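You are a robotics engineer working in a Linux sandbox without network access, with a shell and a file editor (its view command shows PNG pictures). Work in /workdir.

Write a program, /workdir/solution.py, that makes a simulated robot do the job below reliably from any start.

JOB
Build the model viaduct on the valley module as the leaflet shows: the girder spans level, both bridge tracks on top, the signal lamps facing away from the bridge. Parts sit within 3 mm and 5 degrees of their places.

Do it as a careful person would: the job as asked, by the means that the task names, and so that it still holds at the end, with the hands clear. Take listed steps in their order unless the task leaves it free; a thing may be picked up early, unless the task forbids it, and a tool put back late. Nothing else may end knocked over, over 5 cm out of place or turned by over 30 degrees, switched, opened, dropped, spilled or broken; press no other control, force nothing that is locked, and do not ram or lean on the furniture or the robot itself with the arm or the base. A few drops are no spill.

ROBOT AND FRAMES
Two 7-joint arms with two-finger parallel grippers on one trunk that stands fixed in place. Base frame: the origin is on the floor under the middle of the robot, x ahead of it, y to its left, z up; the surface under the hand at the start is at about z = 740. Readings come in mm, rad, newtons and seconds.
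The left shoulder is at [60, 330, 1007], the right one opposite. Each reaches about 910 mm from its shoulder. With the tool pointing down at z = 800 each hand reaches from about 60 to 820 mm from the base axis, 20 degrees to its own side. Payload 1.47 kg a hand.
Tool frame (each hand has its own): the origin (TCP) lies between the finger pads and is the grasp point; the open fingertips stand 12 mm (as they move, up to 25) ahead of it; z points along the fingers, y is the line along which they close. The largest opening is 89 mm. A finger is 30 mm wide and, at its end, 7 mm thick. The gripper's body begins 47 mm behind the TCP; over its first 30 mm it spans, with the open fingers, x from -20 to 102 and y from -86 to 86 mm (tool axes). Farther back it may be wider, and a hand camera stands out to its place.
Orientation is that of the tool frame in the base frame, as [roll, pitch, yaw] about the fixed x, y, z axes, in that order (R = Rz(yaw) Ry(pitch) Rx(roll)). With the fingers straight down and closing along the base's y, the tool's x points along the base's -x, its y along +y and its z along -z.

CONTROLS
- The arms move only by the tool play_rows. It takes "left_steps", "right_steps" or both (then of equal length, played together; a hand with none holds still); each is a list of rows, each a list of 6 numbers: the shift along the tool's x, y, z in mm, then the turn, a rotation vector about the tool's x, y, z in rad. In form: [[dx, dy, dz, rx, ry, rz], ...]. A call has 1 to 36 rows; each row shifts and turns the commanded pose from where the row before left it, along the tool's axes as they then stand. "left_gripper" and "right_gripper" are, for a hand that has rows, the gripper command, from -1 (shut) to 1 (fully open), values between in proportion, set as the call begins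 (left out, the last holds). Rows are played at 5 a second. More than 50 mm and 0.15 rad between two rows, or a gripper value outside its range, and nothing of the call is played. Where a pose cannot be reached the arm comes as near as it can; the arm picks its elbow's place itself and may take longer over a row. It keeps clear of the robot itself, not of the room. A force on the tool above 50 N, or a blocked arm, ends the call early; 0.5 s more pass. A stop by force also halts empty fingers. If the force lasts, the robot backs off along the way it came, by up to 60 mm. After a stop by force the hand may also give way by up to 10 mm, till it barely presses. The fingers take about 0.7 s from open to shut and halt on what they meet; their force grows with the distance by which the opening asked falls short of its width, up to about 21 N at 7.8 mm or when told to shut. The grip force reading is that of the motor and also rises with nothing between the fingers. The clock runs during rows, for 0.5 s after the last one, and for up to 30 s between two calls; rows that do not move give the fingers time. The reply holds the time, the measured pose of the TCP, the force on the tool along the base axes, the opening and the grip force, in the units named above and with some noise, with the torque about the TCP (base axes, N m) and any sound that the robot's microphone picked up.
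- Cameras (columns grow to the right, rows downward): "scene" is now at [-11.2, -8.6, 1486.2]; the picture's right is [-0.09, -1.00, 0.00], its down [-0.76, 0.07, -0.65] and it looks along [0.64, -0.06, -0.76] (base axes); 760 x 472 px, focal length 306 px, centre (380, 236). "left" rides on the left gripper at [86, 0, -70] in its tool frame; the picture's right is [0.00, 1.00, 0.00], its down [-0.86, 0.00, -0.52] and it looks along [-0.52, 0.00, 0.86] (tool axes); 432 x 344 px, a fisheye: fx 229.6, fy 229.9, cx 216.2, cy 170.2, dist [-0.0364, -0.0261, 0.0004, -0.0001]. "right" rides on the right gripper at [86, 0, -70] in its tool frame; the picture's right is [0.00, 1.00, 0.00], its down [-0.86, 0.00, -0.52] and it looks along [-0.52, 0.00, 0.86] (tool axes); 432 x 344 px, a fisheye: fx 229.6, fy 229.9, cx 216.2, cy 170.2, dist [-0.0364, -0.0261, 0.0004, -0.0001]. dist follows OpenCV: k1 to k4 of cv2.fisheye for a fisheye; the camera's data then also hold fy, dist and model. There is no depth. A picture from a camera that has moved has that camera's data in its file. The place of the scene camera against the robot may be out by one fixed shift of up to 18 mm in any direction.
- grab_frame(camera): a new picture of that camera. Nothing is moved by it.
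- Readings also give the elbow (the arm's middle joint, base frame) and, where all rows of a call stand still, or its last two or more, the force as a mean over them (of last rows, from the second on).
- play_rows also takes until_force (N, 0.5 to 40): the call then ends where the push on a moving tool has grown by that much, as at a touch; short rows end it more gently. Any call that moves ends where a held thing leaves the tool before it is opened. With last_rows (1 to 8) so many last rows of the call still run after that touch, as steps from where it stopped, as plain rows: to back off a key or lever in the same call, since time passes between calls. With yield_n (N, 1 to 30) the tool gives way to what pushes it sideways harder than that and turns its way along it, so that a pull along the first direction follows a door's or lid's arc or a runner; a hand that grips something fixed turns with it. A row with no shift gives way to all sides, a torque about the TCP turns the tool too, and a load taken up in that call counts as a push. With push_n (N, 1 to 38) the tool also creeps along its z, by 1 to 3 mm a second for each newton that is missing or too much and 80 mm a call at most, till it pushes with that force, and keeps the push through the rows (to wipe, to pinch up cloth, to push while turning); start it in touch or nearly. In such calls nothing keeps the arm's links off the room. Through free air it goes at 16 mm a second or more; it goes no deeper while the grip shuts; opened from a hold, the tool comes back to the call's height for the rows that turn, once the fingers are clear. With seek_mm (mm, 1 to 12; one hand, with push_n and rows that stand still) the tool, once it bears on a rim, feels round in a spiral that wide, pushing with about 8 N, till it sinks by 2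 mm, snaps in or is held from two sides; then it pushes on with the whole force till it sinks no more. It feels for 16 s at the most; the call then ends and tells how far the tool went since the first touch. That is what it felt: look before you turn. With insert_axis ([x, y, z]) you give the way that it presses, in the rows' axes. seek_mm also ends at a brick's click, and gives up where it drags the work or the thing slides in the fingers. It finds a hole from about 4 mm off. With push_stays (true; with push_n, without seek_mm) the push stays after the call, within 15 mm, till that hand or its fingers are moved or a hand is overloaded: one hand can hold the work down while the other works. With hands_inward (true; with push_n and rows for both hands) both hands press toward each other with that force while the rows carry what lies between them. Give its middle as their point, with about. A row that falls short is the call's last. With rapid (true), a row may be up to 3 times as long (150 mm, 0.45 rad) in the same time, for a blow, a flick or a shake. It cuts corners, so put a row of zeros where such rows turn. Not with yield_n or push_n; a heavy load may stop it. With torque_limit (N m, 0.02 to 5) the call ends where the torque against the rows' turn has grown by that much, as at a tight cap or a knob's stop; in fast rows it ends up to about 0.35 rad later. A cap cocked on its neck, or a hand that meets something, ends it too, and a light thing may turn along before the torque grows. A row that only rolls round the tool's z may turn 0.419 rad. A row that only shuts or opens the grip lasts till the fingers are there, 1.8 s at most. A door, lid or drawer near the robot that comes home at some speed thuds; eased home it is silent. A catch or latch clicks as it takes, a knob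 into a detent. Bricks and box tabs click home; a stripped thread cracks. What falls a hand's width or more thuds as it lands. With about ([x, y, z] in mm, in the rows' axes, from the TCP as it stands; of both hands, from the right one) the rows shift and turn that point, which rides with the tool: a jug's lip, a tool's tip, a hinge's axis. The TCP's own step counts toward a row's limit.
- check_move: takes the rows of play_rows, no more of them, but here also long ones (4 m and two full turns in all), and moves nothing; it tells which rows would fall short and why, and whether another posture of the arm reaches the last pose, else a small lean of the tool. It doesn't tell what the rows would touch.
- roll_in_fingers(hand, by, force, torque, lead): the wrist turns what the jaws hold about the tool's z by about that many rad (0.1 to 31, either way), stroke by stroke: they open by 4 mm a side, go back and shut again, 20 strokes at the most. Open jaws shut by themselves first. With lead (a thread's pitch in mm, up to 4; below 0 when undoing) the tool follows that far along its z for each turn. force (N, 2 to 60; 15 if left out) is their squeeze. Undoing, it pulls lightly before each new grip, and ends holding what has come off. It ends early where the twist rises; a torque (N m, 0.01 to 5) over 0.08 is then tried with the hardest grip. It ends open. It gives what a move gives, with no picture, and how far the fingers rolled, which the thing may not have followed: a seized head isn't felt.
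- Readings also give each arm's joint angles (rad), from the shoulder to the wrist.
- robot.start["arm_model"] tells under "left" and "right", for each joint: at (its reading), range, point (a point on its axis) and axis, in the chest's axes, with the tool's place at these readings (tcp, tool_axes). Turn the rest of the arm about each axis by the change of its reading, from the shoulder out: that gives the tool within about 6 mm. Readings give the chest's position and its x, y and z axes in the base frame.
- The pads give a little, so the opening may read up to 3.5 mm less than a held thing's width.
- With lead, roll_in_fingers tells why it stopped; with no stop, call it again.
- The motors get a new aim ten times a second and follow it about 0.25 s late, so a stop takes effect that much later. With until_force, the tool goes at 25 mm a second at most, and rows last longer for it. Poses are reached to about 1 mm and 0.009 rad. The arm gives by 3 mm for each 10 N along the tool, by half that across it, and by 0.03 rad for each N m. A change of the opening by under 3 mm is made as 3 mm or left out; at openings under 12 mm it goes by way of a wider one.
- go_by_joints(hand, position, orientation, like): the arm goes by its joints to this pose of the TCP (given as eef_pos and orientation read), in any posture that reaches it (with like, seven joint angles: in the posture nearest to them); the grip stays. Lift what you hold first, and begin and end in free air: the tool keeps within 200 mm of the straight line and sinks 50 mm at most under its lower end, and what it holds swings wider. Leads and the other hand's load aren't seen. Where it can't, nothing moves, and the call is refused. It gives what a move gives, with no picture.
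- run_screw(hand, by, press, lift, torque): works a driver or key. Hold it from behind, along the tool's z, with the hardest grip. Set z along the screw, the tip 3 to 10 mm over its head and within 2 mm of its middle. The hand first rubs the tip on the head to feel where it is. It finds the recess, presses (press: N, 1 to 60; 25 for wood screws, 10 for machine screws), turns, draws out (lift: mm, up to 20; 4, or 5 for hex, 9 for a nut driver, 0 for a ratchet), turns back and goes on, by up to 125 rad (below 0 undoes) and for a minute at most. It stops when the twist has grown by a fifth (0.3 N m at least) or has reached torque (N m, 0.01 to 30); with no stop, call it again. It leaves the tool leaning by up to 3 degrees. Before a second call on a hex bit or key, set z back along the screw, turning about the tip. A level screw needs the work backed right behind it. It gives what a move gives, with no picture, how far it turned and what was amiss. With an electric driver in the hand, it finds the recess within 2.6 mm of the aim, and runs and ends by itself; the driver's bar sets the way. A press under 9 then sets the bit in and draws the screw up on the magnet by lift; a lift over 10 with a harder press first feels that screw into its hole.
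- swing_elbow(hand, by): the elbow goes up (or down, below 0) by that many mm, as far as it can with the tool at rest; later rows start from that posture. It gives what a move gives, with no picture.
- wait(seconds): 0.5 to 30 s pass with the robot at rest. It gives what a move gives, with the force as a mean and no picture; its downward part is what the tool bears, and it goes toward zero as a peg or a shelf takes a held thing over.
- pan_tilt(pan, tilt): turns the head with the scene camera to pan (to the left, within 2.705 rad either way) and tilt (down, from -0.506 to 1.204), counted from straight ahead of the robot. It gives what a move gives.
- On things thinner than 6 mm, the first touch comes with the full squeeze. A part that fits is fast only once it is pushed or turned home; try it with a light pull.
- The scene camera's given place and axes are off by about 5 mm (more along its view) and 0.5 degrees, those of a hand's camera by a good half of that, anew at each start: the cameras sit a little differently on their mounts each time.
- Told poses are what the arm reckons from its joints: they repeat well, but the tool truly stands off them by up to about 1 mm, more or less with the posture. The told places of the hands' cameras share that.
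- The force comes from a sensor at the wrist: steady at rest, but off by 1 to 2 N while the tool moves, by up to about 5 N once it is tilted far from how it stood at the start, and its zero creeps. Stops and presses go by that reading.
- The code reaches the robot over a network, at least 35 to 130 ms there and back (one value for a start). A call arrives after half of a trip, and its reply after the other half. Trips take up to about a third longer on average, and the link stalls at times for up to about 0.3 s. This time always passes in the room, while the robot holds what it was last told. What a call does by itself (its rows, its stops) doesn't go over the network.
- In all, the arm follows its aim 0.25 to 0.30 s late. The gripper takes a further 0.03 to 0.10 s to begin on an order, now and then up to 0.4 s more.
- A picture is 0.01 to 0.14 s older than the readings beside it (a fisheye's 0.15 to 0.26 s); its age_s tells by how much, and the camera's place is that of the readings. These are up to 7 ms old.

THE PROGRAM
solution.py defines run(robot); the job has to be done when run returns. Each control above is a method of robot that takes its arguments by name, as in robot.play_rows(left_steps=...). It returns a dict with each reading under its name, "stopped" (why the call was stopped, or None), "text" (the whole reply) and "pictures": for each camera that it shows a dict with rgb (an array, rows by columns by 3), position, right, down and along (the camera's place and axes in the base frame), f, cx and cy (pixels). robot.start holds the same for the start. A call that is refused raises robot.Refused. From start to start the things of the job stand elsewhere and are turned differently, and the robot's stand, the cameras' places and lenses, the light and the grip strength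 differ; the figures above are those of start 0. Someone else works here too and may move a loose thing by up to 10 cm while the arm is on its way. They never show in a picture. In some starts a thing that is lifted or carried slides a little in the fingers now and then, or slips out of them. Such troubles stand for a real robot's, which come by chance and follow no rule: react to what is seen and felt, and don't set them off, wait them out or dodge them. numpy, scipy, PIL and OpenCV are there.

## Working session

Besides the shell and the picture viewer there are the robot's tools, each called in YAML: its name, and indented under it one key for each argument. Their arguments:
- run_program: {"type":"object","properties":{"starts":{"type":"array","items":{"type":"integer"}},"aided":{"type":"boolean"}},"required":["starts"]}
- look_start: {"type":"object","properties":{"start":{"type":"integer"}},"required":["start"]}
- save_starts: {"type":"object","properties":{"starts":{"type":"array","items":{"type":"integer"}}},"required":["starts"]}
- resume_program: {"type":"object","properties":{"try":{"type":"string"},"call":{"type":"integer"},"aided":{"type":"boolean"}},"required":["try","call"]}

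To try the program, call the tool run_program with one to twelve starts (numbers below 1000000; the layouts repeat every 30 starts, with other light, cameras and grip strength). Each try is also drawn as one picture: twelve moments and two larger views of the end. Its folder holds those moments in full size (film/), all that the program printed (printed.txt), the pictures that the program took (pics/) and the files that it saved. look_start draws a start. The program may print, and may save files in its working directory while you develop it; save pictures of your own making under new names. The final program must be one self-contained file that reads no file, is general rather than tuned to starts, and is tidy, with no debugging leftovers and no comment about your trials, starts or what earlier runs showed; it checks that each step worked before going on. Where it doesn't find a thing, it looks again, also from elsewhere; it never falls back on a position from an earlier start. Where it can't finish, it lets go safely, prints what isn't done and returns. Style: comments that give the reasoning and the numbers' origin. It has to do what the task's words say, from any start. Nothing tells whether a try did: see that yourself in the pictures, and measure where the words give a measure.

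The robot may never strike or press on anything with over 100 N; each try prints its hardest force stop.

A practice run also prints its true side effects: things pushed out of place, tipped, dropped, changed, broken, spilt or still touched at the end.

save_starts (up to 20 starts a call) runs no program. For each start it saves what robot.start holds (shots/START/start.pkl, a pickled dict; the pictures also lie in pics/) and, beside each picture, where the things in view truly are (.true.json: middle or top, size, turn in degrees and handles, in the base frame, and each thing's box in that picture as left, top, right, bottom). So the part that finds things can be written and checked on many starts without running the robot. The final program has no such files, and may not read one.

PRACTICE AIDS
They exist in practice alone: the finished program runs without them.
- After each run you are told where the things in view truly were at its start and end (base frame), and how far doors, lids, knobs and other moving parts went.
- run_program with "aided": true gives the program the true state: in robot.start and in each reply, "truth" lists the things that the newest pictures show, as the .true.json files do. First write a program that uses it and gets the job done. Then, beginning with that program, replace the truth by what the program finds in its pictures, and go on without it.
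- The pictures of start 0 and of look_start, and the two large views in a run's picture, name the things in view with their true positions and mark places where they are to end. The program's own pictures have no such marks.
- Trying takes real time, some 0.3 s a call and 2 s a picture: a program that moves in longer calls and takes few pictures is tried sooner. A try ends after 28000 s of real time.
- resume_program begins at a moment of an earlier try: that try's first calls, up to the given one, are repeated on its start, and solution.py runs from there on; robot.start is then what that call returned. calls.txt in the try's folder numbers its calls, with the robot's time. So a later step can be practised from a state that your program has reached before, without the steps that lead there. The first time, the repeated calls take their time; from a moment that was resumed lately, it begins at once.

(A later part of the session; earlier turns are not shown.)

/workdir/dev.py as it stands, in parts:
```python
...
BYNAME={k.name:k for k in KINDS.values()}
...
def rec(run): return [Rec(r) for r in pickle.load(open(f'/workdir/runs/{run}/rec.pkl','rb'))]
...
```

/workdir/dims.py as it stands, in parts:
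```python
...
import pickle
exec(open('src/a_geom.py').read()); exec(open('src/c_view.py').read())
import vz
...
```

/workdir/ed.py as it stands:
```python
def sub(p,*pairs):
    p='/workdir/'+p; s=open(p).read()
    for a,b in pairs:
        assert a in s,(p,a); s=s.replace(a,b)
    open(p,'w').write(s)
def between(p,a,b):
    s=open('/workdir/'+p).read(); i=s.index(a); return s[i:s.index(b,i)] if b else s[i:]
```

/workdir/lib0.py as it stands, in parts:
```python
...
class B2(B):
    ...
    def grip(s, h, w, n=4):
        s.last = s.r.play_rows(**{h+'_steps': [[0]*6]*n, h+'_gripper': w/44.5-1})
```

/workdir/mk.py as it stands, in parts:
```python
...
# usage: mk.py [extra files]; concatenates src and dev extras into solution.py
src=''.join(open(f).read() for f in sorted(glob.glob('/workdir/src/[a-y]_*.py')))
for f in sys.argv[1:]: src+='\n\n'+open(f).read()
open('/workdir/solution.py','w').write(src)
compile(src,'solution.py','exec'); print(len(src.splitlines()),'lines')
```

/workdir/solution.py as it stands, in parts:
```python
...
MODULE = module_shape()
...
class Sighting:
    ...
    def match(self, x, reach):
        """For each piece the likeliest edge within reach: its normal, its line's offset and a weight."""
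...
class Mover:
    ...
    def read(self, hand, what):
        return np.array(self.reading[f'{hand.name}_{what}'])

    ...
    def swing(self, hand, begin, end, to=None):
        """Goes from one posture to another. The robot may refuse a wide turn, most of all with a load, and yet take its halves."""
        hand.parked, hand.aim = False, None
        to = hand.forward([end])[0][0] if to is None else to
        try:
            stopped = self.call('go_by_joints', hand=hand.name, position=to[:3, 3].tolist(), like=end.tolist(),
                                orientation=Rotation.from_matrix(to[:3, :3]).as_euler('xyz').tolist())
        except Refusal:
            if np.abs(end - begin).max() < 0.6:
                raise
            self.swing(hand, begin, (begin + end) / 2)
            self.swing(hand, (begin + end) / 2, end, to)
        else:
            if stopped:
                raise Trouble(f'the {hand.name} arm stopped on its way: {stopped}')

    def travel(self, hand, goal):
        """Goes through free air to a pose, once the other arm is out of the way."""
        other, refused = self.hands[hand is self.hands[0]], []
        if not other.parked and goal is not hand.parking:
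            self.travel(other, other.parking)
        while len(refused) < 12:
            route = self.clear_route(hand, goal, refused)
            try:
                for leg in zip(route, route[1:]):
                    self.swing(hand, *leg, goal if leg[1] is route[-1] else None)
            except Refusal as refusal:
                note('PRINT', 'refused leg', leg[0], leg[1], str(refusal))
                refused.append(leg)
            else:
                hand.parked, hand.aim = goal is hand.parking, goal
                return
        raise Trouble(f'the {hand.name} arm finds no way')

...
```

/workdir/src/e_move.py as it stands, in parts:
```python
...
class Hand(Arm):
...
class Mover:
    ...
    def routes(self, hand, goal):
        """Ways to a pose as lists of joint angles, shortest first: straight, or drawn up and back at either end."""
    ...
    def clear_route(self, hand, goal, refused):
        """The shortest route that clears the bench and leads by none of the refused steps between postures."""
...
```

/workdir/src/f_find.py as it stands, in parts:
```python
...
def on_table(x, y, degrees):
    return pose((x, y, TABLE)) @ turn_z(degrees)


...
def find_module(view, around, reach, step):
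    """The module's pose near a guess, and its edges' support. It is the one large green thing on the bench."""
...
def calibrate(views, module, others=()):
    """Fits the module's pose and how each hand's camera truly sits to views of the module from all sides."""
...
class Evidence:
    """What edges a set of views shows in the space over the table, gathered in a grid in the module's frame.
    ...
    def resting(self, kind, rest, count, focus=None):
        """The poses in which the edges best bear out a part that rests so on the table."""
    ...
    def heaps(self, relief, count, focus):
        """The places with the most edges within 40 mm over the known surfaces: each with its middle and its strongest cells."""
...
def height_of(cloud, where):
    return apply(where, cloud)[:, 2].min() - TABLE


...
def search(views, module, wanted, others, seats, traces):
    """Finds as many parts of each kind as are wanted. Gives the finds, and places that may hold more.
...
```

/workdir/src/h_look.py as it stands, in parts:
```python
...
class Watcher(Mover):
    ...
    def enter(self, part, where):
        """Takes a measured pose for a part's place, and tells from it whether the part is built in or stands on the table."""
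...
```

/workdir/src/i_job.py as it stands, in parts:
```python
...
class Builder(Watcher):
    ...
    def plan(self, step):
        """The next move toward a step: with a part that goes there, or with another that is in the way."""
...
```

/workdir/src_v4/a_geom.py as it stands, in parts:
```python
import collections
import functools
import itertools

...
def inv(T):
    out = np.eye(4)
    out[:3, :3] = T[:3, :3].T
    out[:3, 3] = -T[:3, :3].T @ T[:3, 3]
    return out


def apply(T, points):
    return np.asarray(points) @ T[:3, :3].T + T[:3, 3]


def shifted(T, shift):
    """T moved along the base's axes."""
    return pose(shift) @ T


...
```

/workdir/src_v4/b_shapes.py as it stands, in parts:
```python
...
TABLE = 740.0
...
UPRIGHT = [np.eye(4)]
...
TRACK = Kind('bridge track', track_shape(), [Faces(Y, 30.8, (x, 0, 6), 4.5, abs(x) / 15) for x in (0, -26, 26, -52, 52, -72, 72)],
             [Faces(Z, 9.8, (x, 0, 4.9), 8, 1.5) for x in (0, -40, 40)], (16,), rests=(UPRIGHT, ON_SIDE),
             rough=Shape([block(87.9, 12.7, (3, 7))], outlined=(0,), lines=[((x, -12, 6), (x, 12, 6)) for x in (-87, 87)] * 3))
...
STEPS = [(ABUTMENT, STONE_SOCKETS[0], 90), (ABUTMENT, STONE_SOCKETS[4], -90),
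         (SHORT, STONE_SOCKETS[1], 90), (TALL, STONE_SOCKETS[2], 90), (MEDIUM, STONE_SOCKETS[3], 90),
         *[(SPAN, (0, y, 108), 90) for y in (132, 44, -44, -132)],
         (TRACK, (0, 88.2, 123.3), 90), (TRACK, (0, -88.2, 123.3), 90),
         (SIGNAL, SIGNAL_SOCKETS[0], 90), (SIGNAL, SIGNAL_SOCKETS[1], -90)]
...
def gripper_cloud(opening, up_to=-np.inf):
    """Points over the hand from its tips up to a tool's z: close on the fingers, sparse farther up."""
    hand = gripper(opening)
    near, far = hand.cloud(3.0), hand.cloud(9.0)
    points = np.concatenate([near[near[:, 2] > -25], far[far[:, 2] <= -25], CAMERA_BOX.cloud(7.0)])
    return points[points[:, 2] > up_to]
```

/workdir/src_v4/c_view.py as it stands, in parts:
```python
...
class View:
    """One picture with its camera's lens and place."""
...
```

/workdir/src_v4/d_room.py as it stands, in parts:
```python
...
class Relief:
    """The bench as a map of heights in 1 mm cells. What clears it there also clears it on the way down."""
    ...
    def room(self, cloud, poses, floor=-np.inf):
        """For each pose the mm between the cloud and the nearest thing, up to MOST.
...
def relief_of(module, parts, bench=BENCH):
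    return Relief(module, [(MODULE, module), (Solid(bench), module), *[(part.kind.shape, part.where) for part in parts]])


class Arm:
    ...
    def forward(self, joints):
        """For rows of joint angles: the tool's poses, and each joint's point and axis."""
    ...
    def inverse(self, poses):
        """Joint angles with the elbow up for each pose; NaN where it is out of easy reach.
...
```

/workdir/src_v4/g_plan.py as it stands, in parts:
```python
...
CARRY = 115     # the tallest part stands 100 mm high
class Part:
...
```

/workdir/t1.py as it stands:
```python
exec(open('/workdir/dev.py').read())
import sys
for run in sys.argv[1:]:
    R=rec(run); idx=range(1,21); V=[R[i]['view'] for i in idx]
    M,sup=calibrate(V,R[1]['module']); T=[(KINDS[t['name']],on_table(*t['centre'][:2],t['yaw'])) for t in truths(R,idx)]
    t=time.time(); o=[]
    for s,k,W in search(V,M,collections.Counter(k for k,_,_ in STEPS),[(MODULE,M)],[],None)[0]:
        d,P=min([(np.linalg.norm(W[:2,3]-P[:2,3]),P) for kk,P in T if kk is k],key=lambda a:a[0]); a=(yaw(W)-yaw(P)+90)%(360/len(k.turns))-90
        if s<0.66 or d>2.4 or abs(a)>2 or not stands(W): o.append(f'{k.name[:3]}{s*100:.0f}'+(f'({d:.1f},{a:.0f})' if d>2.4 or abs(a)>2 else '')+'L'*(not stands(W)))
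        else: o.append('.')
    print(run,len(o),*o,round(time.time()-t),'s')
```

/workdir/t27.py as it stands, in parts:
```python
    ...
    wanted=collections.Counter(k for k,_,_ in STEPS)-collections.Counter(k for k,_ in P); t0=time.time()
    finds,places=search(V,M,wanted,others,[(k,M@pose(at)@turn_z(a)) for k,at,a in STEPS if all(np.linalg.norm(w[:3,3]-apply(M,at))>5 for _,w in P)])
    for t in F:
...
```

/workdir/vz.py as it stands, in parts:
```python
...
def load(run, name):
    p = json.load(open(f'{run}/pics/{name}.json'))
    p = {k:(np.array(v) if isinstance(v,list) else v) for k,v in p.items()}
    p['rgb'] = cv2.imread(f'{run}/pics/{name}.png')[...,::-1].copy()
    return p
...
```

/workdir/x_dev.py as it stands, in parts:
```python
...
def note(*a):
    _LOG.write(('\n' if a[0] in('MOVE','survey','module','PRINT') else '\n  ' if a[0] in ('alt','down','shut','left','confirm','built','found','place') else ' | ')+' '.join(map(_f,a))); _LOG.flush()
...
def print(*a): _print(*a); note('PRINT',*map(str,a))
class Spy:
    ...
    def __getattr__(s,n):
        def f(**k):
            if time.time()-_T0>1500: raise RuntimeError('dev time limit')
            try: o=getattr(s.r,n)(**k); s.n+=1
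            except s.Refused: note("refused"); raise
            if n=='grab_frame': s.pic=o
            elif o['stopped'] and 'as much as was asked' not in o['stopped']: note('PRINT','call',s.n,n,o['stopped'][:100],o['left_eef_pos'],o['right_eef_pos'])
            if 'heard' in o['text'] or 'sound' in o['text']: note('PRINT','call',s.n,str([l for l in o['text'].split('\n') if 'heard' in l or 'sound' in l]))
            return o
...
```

```bash
cd /workdir && sed -i 's/for _,w in P)\])$/for _,w in P)],[])/' t27.py && python3 -c "
import pickle;C=pickle.load(open('cases.pkl','rb'));print(len(C))" && grep -n "search(V" t27.py t1.py | cut -c1-250; head -c 600 fin.py; echo; cat of of2 of3 2>/dev/null | cut -c1-120 | head -70; grep -n "note" src/*.py | cut -c1-90
```

```text
23
t27.py:32:    finds,places=search(V,M,wanted,others,[(k,M@pose(at)@turn_z(a)) for k,at,a in STEPS if all(np.linalg.norm(w[:3,3]-apply(M,at))>5 for _,w in P)],[])
t1.py:7:    for s,k,W in search(V,M,collections.Counter(k for k,_,_ in STEPS),[(MODULE,M)],[],None)[0]:
# final truth of a recorded run against the seats; and where lost parts lie
exec(open('/workdir/dev.py').read())
import sys,os
for run in sys.argv[1:]:
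    R=pickle.load(open(f'runs/{run}/rec.pkl','rb')); M=R[-1]['module']; Mt=on_table(round((M[0,3]-547)/50)*50+547,round((M[1,3]+40)/50)*50-40,0)
    T=truths(R,range(len(R)-20,len(R))); o=[]; worst=0; n=0
    for t in T:
        k=KINDS[t['name']]; d,a=min((np.linalg.norm(apply(Mt@pose(at),k.middle)-t['centre']),abs((t['yaw']-a+90)%(360/len(k.turns))-90)) for kk,at,a in STEPS if kk is k)
        if d<6:
            n+=1; worst=max(worst,d)
    
0 gir [  34 -262   43] up [-1  0  0] wall17 girr20/20:3.9T girl28/45:3.0T girr28/0:0.3 5s
2 tal [ 36 344  12] up [1 0 0] wall64 tall38/0:4.0T talr38/45:3.1T talr38/0:0.5 3s
4 sig [-145 -302    6] up [ 0 -1  0] wall62 sigr8/45:4.6T sigr14/0:0.4 1s
6 gir [-118   -5   43] up [1 0 0] wall51 girl28/45:3.0T girl28/0:0.3 2s
8 med [ 19 279  19] up [ 0 -1  0] wall24 medl24/10:3.6T medl24/45:3.4T medr38/0:0.4 4s
10 sig [-146 -210    6] up [0 1 0] wall61 sigr3/30:9.3T sigr14/0:0.4 1s
12 tal [ 58 250  49] up [0 0 1] wall11 tall38/30:1.9 0s
14 bri [-135 -180   15] up [ 0 -1  0] wall32 X 0s
16 gir [-110 -100   14] up [0 1 0] wall32 girl20/30:6.4T girr28/45:3.0T girr28/0:0.3 6s
18 gir [-87 129  43] up [-1  0  0] wall20 girl28/0:3.8T girl28/45:3.0T girl28/0:0.3 5s
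20 tal [-76 263  12] up [1 0 0] wall19 girl3/0:2.5TG10 tall38/0:3.4T tall38/45:3.1T talr38/0:0.5 5s
22 med [-48 287  41] up [0 0 1] wall38 medl24/20:1.5 0s
24 med [-63 286  19] up [0 1 0] wall16 medl24/45:3.4T medr38/0:0.4 1s
26 gir [-71 147  43] up [1 0 0] wall4 girl20/30:7.8T girr28/45:3.0T girl28/0:0.3 5s
28 sig [-137  242    6] up [ 0 -1  0] wall48 sigr8/45:4.6T sigl14/0:0.4 1s
30 tal [-68 296  49] up [0 0 1] wall46 tall38/20:0.9 0s
32 sho [ -52 -278   12] up [1 0 0] wall27 shor38/10:3.5T shol38/45:3.4T shol38/0:0.4 3s
34 abu [ 86 267  30] up [0 0 1] wall24 abul38/10:7.5TG24 abul38/0:0.8 1s
36 sho [-110 -148   12] up [1 0 0] wall38 shor38/45:11.9T shor38/45:3.1T shol38/0:0.4 3s
38 gir [-120   45   10] up [0 0 1] wall48 girl28/0:0.4 0s
40 bri [-164  134    4] up [0 0 1] wall86 brir31/0:1.2 0s
42 bri [-130  -99   15] up [ 0 -1  0] wall16 X 0s
44 abu [-160 -346   12] up [-1  0  0] wall95 abur38/30:4.5T abur38/0:0.8 1s
46 sig [-12 259   8] up [1 0 0] wall5 sigr14/30:1.7 X 1s
48 gir [-91 214  10] up [0 0 1] wall25 girl3/10:2.7G10 0s
50 bri [-77 -75  15] up [0 1 0] wall14 X 0s
52 gir [-162 -324   10] up [0 0 1] wall86 girr28/10:0.4 0s
54 sho [-115 -202   12] up [1 0 0] wall27 shor38/20:3.7T shor38/45:3.1T shol38/0:0.4 3s
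56 bri [-122   96   15] up [0 1 0] wall48 bril31/0:1.1 X 1s
58 med [ 97 313  19] up [ 0 -1  0] wall60 medl24/45:3.4T medr38/0:0.4 1s
60 med [159 260  19] up [0 1 0] wall66 X 1s
62 gir [-95 -60  14] up [ 0 -1  0] wall31 girr20/30:5.9T girl28/45:3.0T girr28/0:0.3 6s
64 sig [-105 -324    8] up [-1  0  0] wall70 sigr14/0:2.9T sigl14/45:3.1T sigr14/0:0.4 2s
66 sig [-102 -267    6] up [0 1 0] wall20 sigr8/45:4.6T sigr14/0:0.4 1s
68 gir [-110   29   43] up [-1  0  0] wall45 girl20/0:2.9T girr28/45:3.0T girl28/0:0.3 7s
70 med [ 12 304  12] up [1 0 0] wall33 medl38/20:3.4T medl38/45:3.1T medr38/0:0.4 3s
72 bri [-109  -87   15] up [0 1 0] wall22 X 0s
74 sig [-135  229    6] up [ 0 -1  0] wall71 sigr8/45:4.7T sigl14/0:0.4 1s
76 bri [-152  -65   15] up [0 1 0] wall65 X 0s
78 gir [-19 308  10] up [0 0 1] wall62 girl28/10:0.4 girl28/0:0.4 1s
80 bri [-136  159    4] up [0 0 1] wall25 bril31/0:1.1 0s
82 sig [ -85 -267    6] up [0 1 0] wall28 sigr8/20:6.6T sigr8/45:4.6T sigr14/0:0.4 3s
84 bri [-160   76   15] up [ 0 -1  0] wall59 bril31/0:1.1 X 1s
86 gir [-131 -266   10] up [0 0 1] wall61 girr28/10:0.5 0s
88 sho [-150 -284   33] up [0 0 1] wall78 shor38/10:0.7 0s
90 med [ 46 255  19] up [0 1 0] wall10 medl24/60:9.3TG12 medr38/0:0.4 1s
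92 gir [-76 -80  43] up [1 0 0] wall9 girr28/45:3.3T girr28/0:0.3 2s
94 tal [138 284  12] up [-1  0  0] wall69 X 0s
96 bri [-171  103   15] up [ 0 -1  0] wall93 bril31/0:1.1 X 1s
98 sig [-164 -231    8] up [1 0 0] wall85 sigr14/45:3.1T sigr14/0:0.4 1s
100 bri [-103  -84   15] up [0 1 0] wall35 X 0s
102 sho [-109 -264   12] up [-1  0  0] wall25 shol38/45:3.6T shor38/0:0.4 1s
104 bri [-169 -130    4] up [0 0 1] wall102 brir31/0:1.1 0s
106 sig [-158 -190   40] up [0 0 1] wall99 sigr14/0:0.4 0s
108 sig [-95 278  40] up [0 0 1] wall45 sigl14/10:0.8 0s
110 sig [ -88 -274    8] up [-1  0  0] wall39 sigr14/30:3.9T sigr14/0:0.4 1s
112 abu [-166 -297   19] up [0 1 0] wall103 abur24/0:4.4T abul24/60:4.4T abur38/0:0.8 3s
114 bri [-131  101   15] up [ 0 -1  0] wall35 bril31/0:1.1 X 1s
116 sho [   4 -289   19] up [0 1 0] wall30 shor24/30:3.7T shol38/0:0.4 1s
118 sig [-126 -262    8] up [1 0 0] wall35 sigr14/30:3.4T sigr14/0:0.4 1s
120 sig [-58 250   8] up [1 0 0] wall13 sigr14/30:1.6 X 1s
122 bri [-165  -79   15] up [ 0 -1  0] wall70 X 0s
124 bri [-121  -85   15] up [0 1 0] wall53 X 0s
126 abu [101 322  30] up [0 0 1] wall74 abul38/0:2.5 0s
128 gir [  87 -274   10] up [ 0  0 -1] wall35 girr28/45:6.0T girr28/45:3.3T girr28/10:0.5 4s
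130 gir [  4 341  14] up [ 0 -1  0] wall92 girl20/30:6.5T girl28/45:3.3T girl28/10:0.4 girl28/10:0.5 5s
132 abu [  -1 -285   30] up [0 0 1] wall35 abur24/10:2.1T abur38/0:0.8 1s
134 sig [ -70 -228    8] up [1 0 0] wall11 X 0s
136 abu [ -66 -263   30] up [0 0 1] wall17 abur24/20:2.2T abur38/0:0.8 1s
138 gir [-99 -54  14] up [0 1 0] wall17 girr20/45:5.4T girr28/45:3.0T girr28/0:0.3 5s
src/e_move.py:168:                note('PRINT', 'refused leg', leg[0], leg[1], str(refusal
src/h_look.py:93:            note('left', D[:3, 3], np.degrees(turn_of(D)), support)
src/h_look.py:117:            note('module', module[:2, 3], turn_of(module)[2], support)
src/h_look.py:138:        note('survey', len(views), self.module[:2, 3], turn_of(self.modu
src/h_look.py:150:            note('built', part.kind.name, gap(self.seat_of(step), where)
src/h_look.py:170:            note('found', find.kind.name, find.support, find.where[:3, 3
src/h_look.py:189:                note('place', place)
src/h_look.py:198:        note('confirm', part.kind.name, gap(part.where, where), support)
src/h_look.py:214:                note('near', part.kind.name, support)
src/i_job.py:45:            note('met', (self.tool(hand) - part.where @ grip.onset)[:3, 3]
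src/i_job.py:60:        note('dragged', (self.tool(hand) - start)[:3, 3], shift, self.read
src/i_job.py:74:        note('shut', self.read(hand, 'width'), self.read(hand, 'gripper_fo
src/i_job.py:93:        note('hold', (inv(hand.hold) @ hold)[:3, 3], np.degrees(turn_of(in
src/i_job.py:114:            note('off', off[:3, 3], turn_of(off) * 1000)
src/i_job.py:136:                note('down', lower, (self.tool(hand) - tool)[:3, 3], bool
src/i_job.py:151:        note('down', (self.tool(hand) - tool)[:3, 3])
src/i_job.py:229:        note('MOVE', move.part.kind.name, move.hand.name, move.cost, move
```

```bash
cd /workdir && cat > e1.py <<'EOF'
from ed import *
sub('src/a_geom.py',
('''import collections
import functools
''','''"""Builds the model viaduct on the valley module, in the order of the leaflet's steps.

The cameras give no depth, so every pose comes from laying a known shape on the edges in the hand
cameras' pictures. A survey from both hands finds the module and the loose parts. For each step a
planner picks the hand and the grip; a part that lies badly is first moved, righted or handed over by
way of the table. The held part and its seat are measured in one picture, the part is lowered till
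it bears, and it is looked at again once it is let go. After any trouble, such as a part that slips
or has been moved, the table is surveyed anew and the work goes on from the first open step.

Lengths are in mm and forces in newtons; angles are in rad unless they are called degrees.
"""

import collections
import functools
'''))
sub('t1.py',('[(MODULE,M)],[],None)','[(MODULE,M)],[],[])'))
EOF
python3 e1.py; cat > final.py <<'EOF'
# builds the clean solution.py from src, without the development notes
import glob,re,ast
src=''.join(open(f).read() for f in sorted(glob.glob('/workdir/src/[a-y]_*.py')))
src=''.join(l for l in src.splitlines(True) if not re.match(r'\s*(note\(|D = inv\(guess)',l))
src=src.replace('except Refusal as refusal:\n                refused','except Refusal:\n                refused')
assert 'note(' not in src and 'open(' not in src and 'truth' not in src
ast.parse(src); open('/workdir/solution.py','w').write(src); print(len(src.splitlines()),'lines, longest',max(map(len,src.splitlines())))
EOF
python3 final.py; python3 -m pyflakes solution.py 2>&1 | head; sed -i 's/_T0>1500/_T0>2700/' x_dev.py; python3 mk.py x_dev.py
(OMP_NUM_THREADS=1 nohup python3 t27.py "range(0,23,2)" > o0 2>&1 &) ; (OMP_NUM_THREADS=1 nohup python3 t27.py "range(1,23,2)" > o1 2>&1 &); sleep 420; cat o0 o1
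```

```text
1983 lines, longest 165
python3.13: No module named pyflakes
2037 lines
0 017_start2 65 gir [ -72 -241   14] t90 OK 0.85 d1 t89 5/5 61s
2 017_start6 82 med [  0 -57  39] t125 MISS d999 place999 7/7 19s
4 020_start19 26 abu [ 70 355  12] t90 OK 0.82 d1 t90 13/13 193s
1 017_start5 60 med [-141  146   16] t97 OK 0.75 d2 t97 8/9 123s
3 019_start13 49 abu [   5 -104   50] t113 OK 0.84 d2 t113 12/12 126s
```

run_program:
  starts: [48,49,50,51,52,53,54,55,56,58,60,61]

```text
start 48: the simulator could not run this start; take another

start 49: the simulator could not run this start; take another

start 50: the simulator could not run this start; take another

start 51: the simulator could not run this start; take another

start 52: the simulator could not run this start; take another

start 53: the program ran to its end; ended at 1211 s after 666 calls; force stops 0; side effects: none; picture: runs/040_start53/film.png
truly, at the start (base frame, mm): short stone pier middle [581.0, -381.0, 774.0], turned -76.0 degrees; tall stone pier middle [546.0, 294.0, 790.0], turned 150.0 degrees; medium stone pier middle [618.0, 217.0, 782.0], turned -96.0 degrees; stone abutment middle [463.0, 282.0, 770.0], turned -28.0 degrees; bridge track middle [485.0, 70.0, 745.0], turned -98.0 degrees; track signal middle [545.0, 113.0, 781.0], turned -156.0 degrees; stone abutment middle [803.0, -325.0, 770.0], turned -127.0 degrees; bridge track middle [487.0, -130.0, 745.0], turned -89.0 degrees; track signal middle [484.0, -296.0, 781.0], turned 170.0 degrees; girder span middle [559.0, 188.0, 750.0], turned -78.0 degrees; girder span middle [543.0, 33.0, 750.0], turned -91.0 degrees; girder span middle [555.0, -106.0, 750.0], turned -95.0 degrees; girder span middle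 [559.0, -234.0, 750.0], turned -93.0 degrees; valley module middle [647.0, -40.0, 808.0], turned -90.0 degrees; wheelset middle [530.0, 374.0, 754.0], turned -90.0 degrees; viaduct leaflet middle [782.0, -40.0, 885.0], turned -90.0 degrees
truly, at the end (base frame, mm): short stone pier middle [647.0, 47.0, 820.0], turned 90.0 degrees; tall stone pier middle [647.0, -40.0, 804.0], turned 90.0 degrees; medium stone pier middle [647.0, -129.0, 812.0], turned -90.0 degrees; stone abutment middle [647.0, 135.0, 842.0], turned 90.0 degrees; bridge track middle [648.0, 48.0, 868.0], turned -90.0 degrees; track signal middle [614.0, 169.0, 909.0], turned 91.0 degrees; stone abutment middle [647.0, -216.0, 842.0], turned -90.0 degrees; bridge track middle [648.0, -129.0, 868.0], turned -90.0 degrees; track signal middle [680.0, -250.0, 909.0], turned -90.0 degrees; girder span middle [647.0, 91.0, 858.0], turned -90.0 degrees; girder span middle [647.0, -172.0, 858.0], turned -90.0 degrees; girder span middle [647.0, 3.0, 858.0], turned -90.0 degrees; girder span middle [647.0, -84.0, 858.0], turned -90.0 degrees; green lead middle [364.0, -519.0, 743.0]; green plug middle [478.0, -490.0, 746.0], turned -90.0 degrees; green plug middle [478.0, -548.0, 746.0], turned -90.0 degrees
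the girder span slipped out of the fingers
no girder span was found

start 54: the program ran to its end; ended at 503 s after 226 calls; force stops 0; side effects: none; picture: runs/040_start54/film.png
truly, at the start (base frame, mm): short stone pier middle [426.0, -361.0, 774.0], turned -57.0 degrees; tall stone pier middle [507.0, 215.0, 790.0], turned 13.0 degrees; medium stone pier middle [722.0, 300.0, 782.0], turned -94.0 degrees; stone abutment middle [491.0, 156.0, 770.0], turned -170.0 degrees; bridge track middle [419.0, 65.0, 745.0], turned 91.0 degrees; track signal middle [522.0, 105.0, 781.0], turned -177.0 degrees; stone abutment middle [602.0, -376.0, 770.0], turned -64.0 degrees; bridge track middle [440.0, -146.0, 745.0], turned -95.0 degrees; track signal middle [420.0, -301.0, 781.0], turned 154.0 degrees; girder span middle [522.0, 300.0, 750.0], turned 25.0 degrees; girder span middle [501.0, 21.0, 750.0], turned 72.0 degrees; girder span middle [508.0, -149.0, 750.0], turned -91.0 degrees; girder span middle [526.0, -332.0, 750.0], turned 72.0 degrees; valley module middle [597.0, -40.0, 808.0], turned -90.0 degrees; wheelset middle [480.0, 374.0, 754.0], turned -90.0 degrees; viaduct leaflet middle [732.0, -40.0, 885.0], turned -90.0 degrees
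truly, at the end (base frame, mm): short stone pier middle [597.0, 48.0, 820.0], turned -90.0 degrees; tall stone pier middle [597.0, -41.0, 804.0], turned -90.0 degrees; medium stone pier middle [722.0, 300.0, 782.0], turned -94.0 degrees; stone abutment middle [597.0, 136.0, 842.0], turned 90.0 degrees; bridge track middle [419.0, 65.0, 745.0], turned 91.0 degrees; track signal middle [522.0, 105.0, 781.0], turned -177.0 degrees; stone abutment middle [597.0, -216.0, 842.0], turned -90.0 degrees; bridge track middle [440.0, -146.0, 745.0], turned -95.0 degrees; track signal middle [420.0, -301.0, 781.0], turned 154.0 degrees; girder span middle [522.0, 300.0, 750.0], turned 25.0 degrees; girder span middle [501.0, 21.0, 750.0], turned 72.0 degrees; girder span middle [508.0, -149.0, 750.0], turned -91.0 degrees; girder span middle [526.0, -332.0, 750.0], turned 72.0 degrees; green lead middle [314.0, -519.0, 743.0]; green plug middle [428.0, -490.0, 746.0], turned -90.0 degrees; green plug middle [428.0, -548.0, 746.0], turned -90.0 degrees
no clear way for the left hand
no clear way for the left hand
no clear way for the left hand
no clear way for the left hand
Not done: step 5 (medium pier).
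Not done: step 6 (girder span).
Not done: step 7 (girder span).
Not done: step 8 (girder span).
Not done: step 9 (girder span).
Not done: step 10 (bridge track).
Not done: step 11 (bridge track).
Not done: step 12 (signal).
Not done: step 13 (signal).

start 55: the program ran to its end; ended at 1010 s after 552 calls; force stops 0; side effects: none; picture: runs/040_start55/film.png
truly, at the start (base frame, mm): short stone pier middle [546.0, -180.0, 774.0], turned -125.0 degrees; tall stone pier middle [700.0, 255.0, 790.0], turned -12.0 degrees; medium stone pier middle [549.0, 192.0, 782.0], turned 102.0 degrees; stone abutment middle [586.0, 307.0, 770.0], turned -35.0 degrees; bridge track middle [493.0, 58.0, 745.0], turned -92.0 degrees; track signal middle [551.0, 147.0, 781.0], turned -156.0 degrees; stone abutment middle [525.0, -390.0, 770.0], turned -44.0 degrees; bridge track middle [475.0, -144.0, 745.0], turned -84.0 degrees; track signal middle [462.0, -296.0, 781.0], turned -156.0 degrees; girder span middle [772.0, 323.0, 750.0], turned 170.0 degrees; girder span middle [550.0, 43.0, 750.0], turned -89.0 degrees; girder span middle [691.0, -375.0, 750.0], turned -56.0 degrees; girder span middle [537.0, -317.0, 750.0], turned 180.0 degrees; valley module middle [647.0, -40.0, 808.0], turned -90.0 degrees; green plug middle [478.0, -490.0, 746.0], turned -90.0 degrees; green lead middle [364.0, -519.0, 743.0]
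truly, at the end (base frame, mm): short stone pier middle [647.0, 47.0, 820.0], turned -90.0 degrees; tall stone pier middle [647.0, -40.0, 804.0], turned -90.0 degrees; medium stone pier middle [647.0, -128.0, 812.0], turned 90.0 degrees; stone abutment middle [647.0, 136.0, 842.0], turned 90.0 degrees; bridge track middle [647.0, 49.0, 868.0], turned -90.0 degrees; track signal middle [614.0, 169.0, 909.0], turned 89.0 degrees; stone abutment middle [647.0, -216.0, 842.0], turned -90.0 degrees; bridge track middle [647.0, -129.0, 868.0], turned 90.0 degrees; track signal middle [680.0, -249.0, 909.0], turned -90.0 degrees; girder span middle [647.0, 92.0, 858.0], turned 90.0 degrees; girder span middle [647.0, 4.0, 858.0], turned -90.0 degrees; girder span middle [647.0, -172.0, 858.0], turned -90.0 degrees; girder span middle [647.0, -84.0, 858.0], turned -90.0 degrees; green lead middle [364.0, -519.0, 743.0]; green plug middle [478.0, -490.0, 746.0], turned -90.0 degrees; green plug middle [478.0, -548.0, 746.0], turned -90.0 degrees

start 56: the simulator could not run this start; take another

start 58: the simulator could not run this start; take another

start 60: the program ran to its end; ended at 1072 s after 570 calls; force stops 0; side effects: none; picture: runs/040_start60/film.png
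truly, at the start (base frame, mm): short stone pier middle [587.0, -339.0, 774.0], turned 27.0 degrees; tall stone pier middle [542.0, 171.0, 790.0], turned 159.0 degrees; medium stone pier middle [785.0, 269.0, 782.0], turned -19.0 degrees; stone abutment middle [480.0, 254.0, 770.0], turned -146.0 degrees; bridge track middle [483.0, 50.0, 745.0], turned -90.0 degrees; track signal middle [559.0, 267.0, 781.0], turned -159.0 degrees; stone abutment middle [785.0, -326.0, 770.0], turned -30.0 degrees; bridge track middle [482.0, -143.0, 745.0], turned -99.0 degrees; track signal middle [547.0, -247.0, 781.0], turned -145.0 degrees; girder span middle [656.0, 327.0, 750.0], turned -176.0 degrees; girder span middle [556.0, 61.0, 750.0], turned -97.0 degrees; girder span middle [483.0, -350.0, 750.0], turned -78.0 degrees; girder span middle [711.0, -364.0, 750.0], turned 70.0 degrees; valley module middle [647.0, -40.0, 808.0], turned -90.0 degrees
truly, at the end (base frame, mm): short stone pier middle [647.0, 48.0, 820.0], turned 90.0 degrees; tall stone pier middle [647.0, -40.0, 804.0], turned -90.0 degrees; medium stone pier middle [647.0, -128.0, 812.0], turned -90.0 degrees; stone abutment middle [647.0, 136.0, 842.0], turned 90.0 degrees; bridge track middle [647.0, 49.0, 868.0], turned -90.0 degrees; track signal middle [614.0, 169.0, 909.0], turned 90.0 degrees; stone abutment middle [647.0, -216.0, 842.0], turned -90.0 degrees; bridge track middle [648.0, -129.0, 868.0], turned -90.0 degrees; track signal middle [680.0, -249.0, 909.0], turned -89.0 degrees; girder span middle [647.0, 92.0, 858.0], turned -90.0 degrees; girder span middle [647.0, 4.0, 858.0], turned -90.0 degrees; girder span middle [647.0, -84.0, 858.0], turned -90.0 degrees; girder span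 middle [647.0, -172.0, 858.0], turned 90.0 degrees; green lead middle [365.0, -519.0, 743.0]; green plug middle [478.0, -490.0, 746.0], turned -90.0 degrees; green plug middle [478.0, -548.0, 746.0], turned -90.0 degrees

start 61: the simulator could not run this start; take another
```

```bash
cd /workdir; cat o0 o1; free -m; ps aux | grep t27 | head -3; ls runs | tail -14; python3 notes.py 040_start53 040_start54 040_start55 040_start60; tail -c 2500 runs/040_start54/notes.txt | cut -c1-260
```

```text
0 017_start2 65 gir [ -72 -241   14] t90 OK 0.85 d1 t89 5/5 61s
2 017_start6 82 med [  0 -57  39] t125 MISS d999 place999 7/7 19s
4 020_start19 26 abu [ 70 355  12] t90 OK 0.82 d1 t90 13/13 193s
6 020_start20 30 abu [-127    0   17] t76 OK 0.86 d1 t75 13/13 181s
8 020_start20 123 sho [ 146 -346   19] t90 OK 0.82 d1 t89 11/11 796s
10 021_start28 39 sho [-31   1  31] t102 OK 0.77 d2 t102 11/11 102s
12 023_start36 80 med [ 84 399  11] t88 OK 0.76 d2 t88 9/9 58s
14 023_start37 37 abu [  63 -408   12] t90 OK 0.82 d1 t88 12/12 230s
16 023_start37 103 abu [-104  159   12] t90 OK 0.84 d2 t91 12/12 199s
1 017_start5 60 med [-141  146   16] t97 OK 0.75 d2 t97 8/9 123s
3 019_start13 49 abu [   5 -104   50] t113 OK 0.84 d2 t113 12/12 126s
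5 020_start19 78 abu [-66  -4  13] t88 OK 0.77 d2 t88 12/12 186s
               total        used        free      shared  buff/cache   available
Mem:            3984        1149        2451          13         626        2835
Swap:              0           0           0
agent    31349  0.0  0.0   4320  2692 ?        S    16:02   0:00 grep t27
039_start46
039_start47
040_start48
040_start49
040_start50
040_start51
040_start52
040_start53
040_start54
040_start55
040_start56
040_start58
040_start60
040_start61
start53: <S > . abur38/20T#28 hold 0.44 abur38/0#34 SLID['-0.9 -0.4 -2.9'] . tall38/20#49 SLID['-4.7 0.9 -1.9'] medl38/30#56 stuck 5.5 . . <the girder span slipped out of the fingers> . . <no girder span was found#91> <S > . . . . . <S >
start54: <S > abul38/10T#21 abul38/0#27 SLID['-2.2 -0.2 -3.1'] . . tall38/0#49 SLID['-0.7 0.6 -3.7'] . <no clear way for the left hand> . <no clear way for the left hand> . <no clear way for the left hand> . <no clear way for the left hand> <Not done: step 5 (medium pier).> <Not done: step 6 (girder span).> <Not done: step 7 (girder span).> <Not done: step 8 (girder span).> <Not done: step 9 (girder span).> <Not done: step 10 (bridge track).> <Not done: step 11 (bridge track).> <Not done: step 12 (signal).> <Not done: step 13 (signal).>
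start55: <S > . . shol24/10#35 SLID['-0.3 -0.0 -1.6'] . . girl28/10#55 SLID['-0.5 -0.5 1.6'] . . girr28/10#79 hold 0.53 . brir31/0#94 SLID['-1.7 0.1 0.4'] sigl14/0#101 stuck 6.1 sigr14/0#109 SLID['2.9 0.3 -1.0'] <S >
start60: <S > . abur24/10T#28 SLID['-0.8 0.7 -2.1'] LEFT(-0.1 -2.1 0.3|0.4 0.1 0.2|0.72) . . . . . . . . . . . . <S >
ent 0.84 | near short pier 0.73
  confirm abutment [0.3 0.1] 0.84 | #36
  confirm abutment [0.3 0.0] 0.83
  shut 38.10 27.70 [-1.1 0.2 -0.2] | #37 | hold [-0.5 0.3 -0.1] [-0.1 0.2 0.2] 0.81  | #38 | hold [-0.2 0.5 -0.0] [0.0 -0.4 0.1] 0.83  | off [-0.1 0.6 69.8] [-1.3 -7.8 4.5]
  down 15 [0.2 0.7 15.0] False [-0.8 0.0 -0.6] [10.0 -120.0 10.0] | #39 | hold [-0.6 0.1 -0.1] [-0.2 0.4 0.1] 0.76  | off [-1.1 -0.1 15.3] [-5.2 6.0 4.0]
  down -1.50 [0.1 0.3 -0.2] False [-1.5 0.1 0.7] [0.0 -210.0 30.0] | #40 | #41
  left [0.4 -0.0 -0.4] [-0.7 -0.2 0.9] 0.78
MOVE short pier right 0.40 38 0.03 True 377.50 | #42 | near girder span 0.88 | near signal 0.79 | near short pier 0.77
  confirm short pier [0.1 0.4] 0.77 | #43
  confirm short pier [0.2 0.4] 0.84
  shut 37.70 28.00 [-0.9 0.0 0.7] | #44 | hold [1.1 -0.0 -0.2] [-0.1 -1.0 0.1] 0.84  | #45 | hold [1.3 -0.4 0.0] [-0.1 -0.8 -0.1] 0.81  | off [1.3 -0.6 95.7] [-3.4 -16.7 -0.4]
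  down 15 [0.1 0.3 14.1] False [-1.0 0.3 -0.1] [-40.0 -160.0 0.0] | #46 | hold [1.1 -0.8 -0.2] [-0.2 -0.7 0.0] 0.80  | off [0.1 -0.3 14.1] [-5.3 -13.9 0.8]
  down -1.50 [0.5 0.4 0.1] False [-2.2 -0.1 3.7] [-130.0 -120.0 -20.0] | #47 | #48
  left [-0.1 -0.3 -0.4] [0.0 -0.0 0.3] 0.82
MOVE tall pier left 0.52 38 0.07 True 425.20 | #49 | near tall pier 0.89 | near girder span 0.88 | near bridge track 0.63
  confirm tall pier [0.3 0.3] 0.89
  shut 37.70 27.70 [-0.1 0.2 0.0] | #50 | hold [-0.7 -0.5 -0.0] [0.0 0.1 -0.0] 0.86  | #51 | hold [-0.1 1.2 0.2] [0.5 0.1 -0.1] 0.78  | off [0.1 0.6 128.0] [6.4 -1.9 -2.3]
  down 15 [-0.1 0.1 14.7] False [-0.1 0.0 -0.8] [30.0 -10.0 20.0] | #52 | hold [-0.7 0.6 -3.7] [0.0 1.0 -0.1] 0.76 SLID | off [-0.5 -0.3 11.3] [-1.4 12.6 -3.5]
  down -1.50 [0.5 0.3 0.7] False [-1.0 0.8 2.8] [100.0 50.0 30.0] | #53 | #54
  left [-0.2 0.3 -0.2] [0.3 0.8 -0.3] 0.79
MOVE medium pier left 1.43 24 10.03 True 478.60
PRINT no clear way for the left hand
MOVE medium pier left 1.43 24 10.03 True 485.70
PRINT no clear way for the left hand
MOVE medium pier left 1.43 24 10.03 True 490.50
PRINT no clear way for the left hand
MOVE medium pier left 1.43 24 10.03 True 494.70
PRINT no clear way for the left hand
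PRINT Not done: step 5 (medium pier).
PRINT Not done: step 6 (girder span).
PRINT Not done: step 7 (girder span).
PRINT Not done: step 8 (girder span).
PRINT Not done: step 9 (girder span).
PRINT Not done: step 10 (bridge track).
PRINT Not done: step 11 (bridge track).
PRINT Not done: step 12 (signal).
PRINT Not done: step 13 (signal).
```

```bash
cd /workdir && for s in 48 49 52; do tail -c 70 runs/040_start$s/notes.txt; echo; done; tail -c 70 runs/021_start27/notes.txt; echo; cat > t39.py <<'EOF'
import resource,tracemalloc
def rss(t): print(t,'maxrss',resource.getrusage(0).ru_maxrss>>10,'traced now/peak',[v>>20 for v in tracemalloc.get_traced_memory()],round(time.process_time()),'s',flush=True); tracemalloc.reset_peak()
exec(open('/workdir/dev.py').read())
tracemalloc.start(); rss('import')
st=pickle.load(open('shots/0/start.pkl','rb'))
find_module(View(st['pictures']['scene']),on_table(600,0,0),250,10); rss('find_module')
R=rec('040_start54'); R=R[:22]; V=[R[i]['view'] for i in range(1,21)]; M=R[21]['module']; rss('views')
M,s=calibrate(V,M); rss('calibrate')
F,_=search(V,M,collections.Counter(k for k,_,_ in STEPS),[(MODULE,M)],[],[]); rss('search')
print([(f.kind.name[:3],round(f.support,2),apply(f.where,f.kind.middle)[:2].round(1).tolist()) for f in F])
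known=[(MODULE,M)]+[(f.kind.shape,f.where) for f in F[1:]]
E=Evidence(V,M,known); rss('evidence')
H=E.heaps(Relief(M,known),7,None); rss('heaps')
E.resting(TRACK,UPRIGHT[0],6); rss('resting'); del E
b=Builder.__new__(Builder); b.hands=[Hand(st,h) for h in('left','right')]; b.module=M; b.failures=[]; b.parts=[Part(f.kind,f.where) for f in F]
for n in (0,1,5): b.plan(n)
rss('plan')
EOF
OMP_NUM_THREADS=1 python3 t39.py
```

```text
 #15 | #16 | #17 | #18 | #19 | #20
survey 20 [646.8 -140.3] -0.00 0.86
| #15 | #16 | #17 | #18 | #19 | #20
survey 20 [647.7 -39.7] -0.00 0.85
 #15 | #16 | #17 | #18 | #19 | #20
survey 20 [647.3 -140.5] -0.00 0.84
 | #15 | #16 | #17 | #18 | #19 | #20
survey 20 [646.6 -40.5] 0.00 0.87
import maxrss 126 traced now/peak [0, 0] 0 s
find_module maxrss 195 traced now/peak [2, 96] 2 s
views maxrss 206 traced now/peak [113, 117] 2 s
calibrate maxrss 217 traced now/peak [113, 125] 3 s
search maxrss 480 traced now/peak [113, 385] 48 s
[('gir', np.float64(0.86), [501.6, 20.5]), ('gir', np.float64(0.84), [508.5, -149.4]), ('tal', np.float64(0.83), [507.9, 214.3]), ('gir', np.float64(0.8), [523.0, 299.9]), ('gir', np.float64(0.79), [526.3, -333.0]), ('sig', np.float64(0.79), [420.7, -301.6]), ('abu', np.float64(0.78), [602.1, -376.6]), ('sho', np.float64(0.76), [426.5, -361.7]), ('med', np.float64(0.76), [722.6, 299.4]), ('sig', np.float64(0.74), [522.8, 104.4]), ('abu', np.float64(0.74), [491.4, 155.2]), ('bri', np.float64(0.72), [418.9, 64.3]), ('bri', np.float64(0.72), [440.1, -147.1])]
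evidence maxrss 641 traced now/peak [311, 535] 56 s
heaps maxrss 641 traced now/peak [311, 445] 57 s
resting maxrss 641 traced now/peak [311, 385] 58 s
plan maxrss 641 traced now/peak [115, 311] 63 s
```

```bash
cd /workdir && cat > t40.py <<'EOF'
exec(open('/workdir/dev.py').read())
st=pickle.load(open('shots/24/start.pkl','rb')) if __import__('os').path.exists('shots/24') else pickle.load(open('shots/0/start.pkl','rb'))
R=rec('040_start54'); r=R[-1]; M=r['module']
b=Builder.__new__(Builder); b.hands=[Hand(st,h) for h in('left','right')]; b.module=M; b.failures=[]; b.parts=[]
for a,w,_ in r['parts']:
    p=Part(BYNAME[a],w); b.enter(p,w); b.parts.append(p)
m=b.plan(4); h=m.hand; b.relief=relief_of(M,b.parts)
tips=height_of(gripper_cloud(m.grip.opening),m.part.where@m.grip.onset); close=apply(m.part.where,m.part.kind.corners)[:,2].max()-TABLE+12-tips
goal=shifted(m.part.where@m.grip.onset,(0,0,max(40,CARRY-tips,close)))
print(m.cost,m.grip.opening,inv(M)@goal,[x['hand'] for x in R[-2:]])
T=[x for x in R if x['hand']=='left'][-1]['tool']; print(inv(M)@T)
cl=gripper_cloud(m.grip.opening); print(b.relief.room(cl,[T,goal],floor=10),h.inverse([T,goal]))
b.reading={'left_joint angles':h.inverse(T)[0],'left_eef_pos':T[:3,3],'left_orientation':Rotation.from_matrix(T[:3,:3]).as_euler('xyz'),'left_width':m.grip.opening}
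rs=b.routes(h,goal); print(len(rs))
for q in rs[:6]+rs[-3:]:
    print([''.join('%x'%v if v>=0 else '-' for v in b.relief.room(cl,h.forward(np.linspace(a,c,int(np.abs(c-a)@(45,45,20,30,20,20,8))+2))[0],floor=10)) for a,c in zip(q,q[1:])])
try: print(b.clear_route(h,goal,[]))
except Trouble as t: print(t)
EOF
OMP_NUM_THREADS=1 python3 t40.py
```

```text
1.4280630600519375 38 [[ -1.    0.1   0.2 123.1]
 [  0.1   1.   -0.  340.5]
 [ -0.2   0.   -1.  141.3]
 [  0.    0.    0.    1. ]] ['left', 'left']
[[  1.    0.    0.  -10.2]
 [  0.   -1.   -0.    0. ]
 [  0.    0.   -1.  158.4]
 [  0.    0.    0.    1. ]]
[12 12] [[ 0.6  0.7  0.   1.3  0.   1.2  0.6]
 [-0.3  0.7  0.5  1.5 -0.4  0.9 -3. ]]
22
['ccccccba976543211000--0001012234420------------------------------------------------0369cccccccccccccc']
['cccccccc', 'cccccccccccccccba998876666666777889865310-----------------------------------------------1368bccccccccccccccc']
['cccccccccccccccccccccccc', 'cccccccccccccccccccccccccccccccccccccccccccccccccccccccba998754320---------------------------1247acccccccccccccc']
['ccccccccccccccccccccccccc', 'cccccccccccccccccccccccccccccccccccccccccccccccccba9989a99998754320-----------------------012358acccccccccccccccc']
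['cccccccccccccccccccccccc', 'cccccccccccccccccccccccccccccccccccccccccccccccccccccccccccccca97643210------------------01123579accccccccccccccccc']
['ccccccccccccccccccccccc', 'cccccccccccccccccccccccccccccccccccccccccccccccccccccccccccccccba8654310-------------------------01358acccccccccccccccc']
['ccccccccccccccccccccccccccccccccccccccccccccccccccc', 'cccccccccccccccccccccccccccccccccccccccccccccccccccccccccccccccccccccccccccccccccccccc', 'cccccccccccccccccccccccccccccccccccccccccccc841--------------------------036acccccccccccccccccccccccccccccccccccccccccccccc']
['ccccccccccccccccccccccccccccccccccccccccccccccccc', 'cccccccccccccccccccccccccccccccccccccccccccccccccccccccccccccccccccccccccccccccccccccccccc', 'cccccccccccccccccccccccccccccccccccccccccccc841--------------------------036acccccccccccccccccccccccccccccccccccccccccccccc']
['cccccccccccccccccccccccccccccccccccccccccccccccccccc', 'ccccccccccccccccccccccccccccccccccccccccccccccccccccccccccccccccccccccccccccccccccccccccc', 'cccccccccccccccccccccccccccccccccccccccccccc841--------------------------036acccccccccccccccccccccccccccccccccccccccccccccc']
no clear way for the left hand
```

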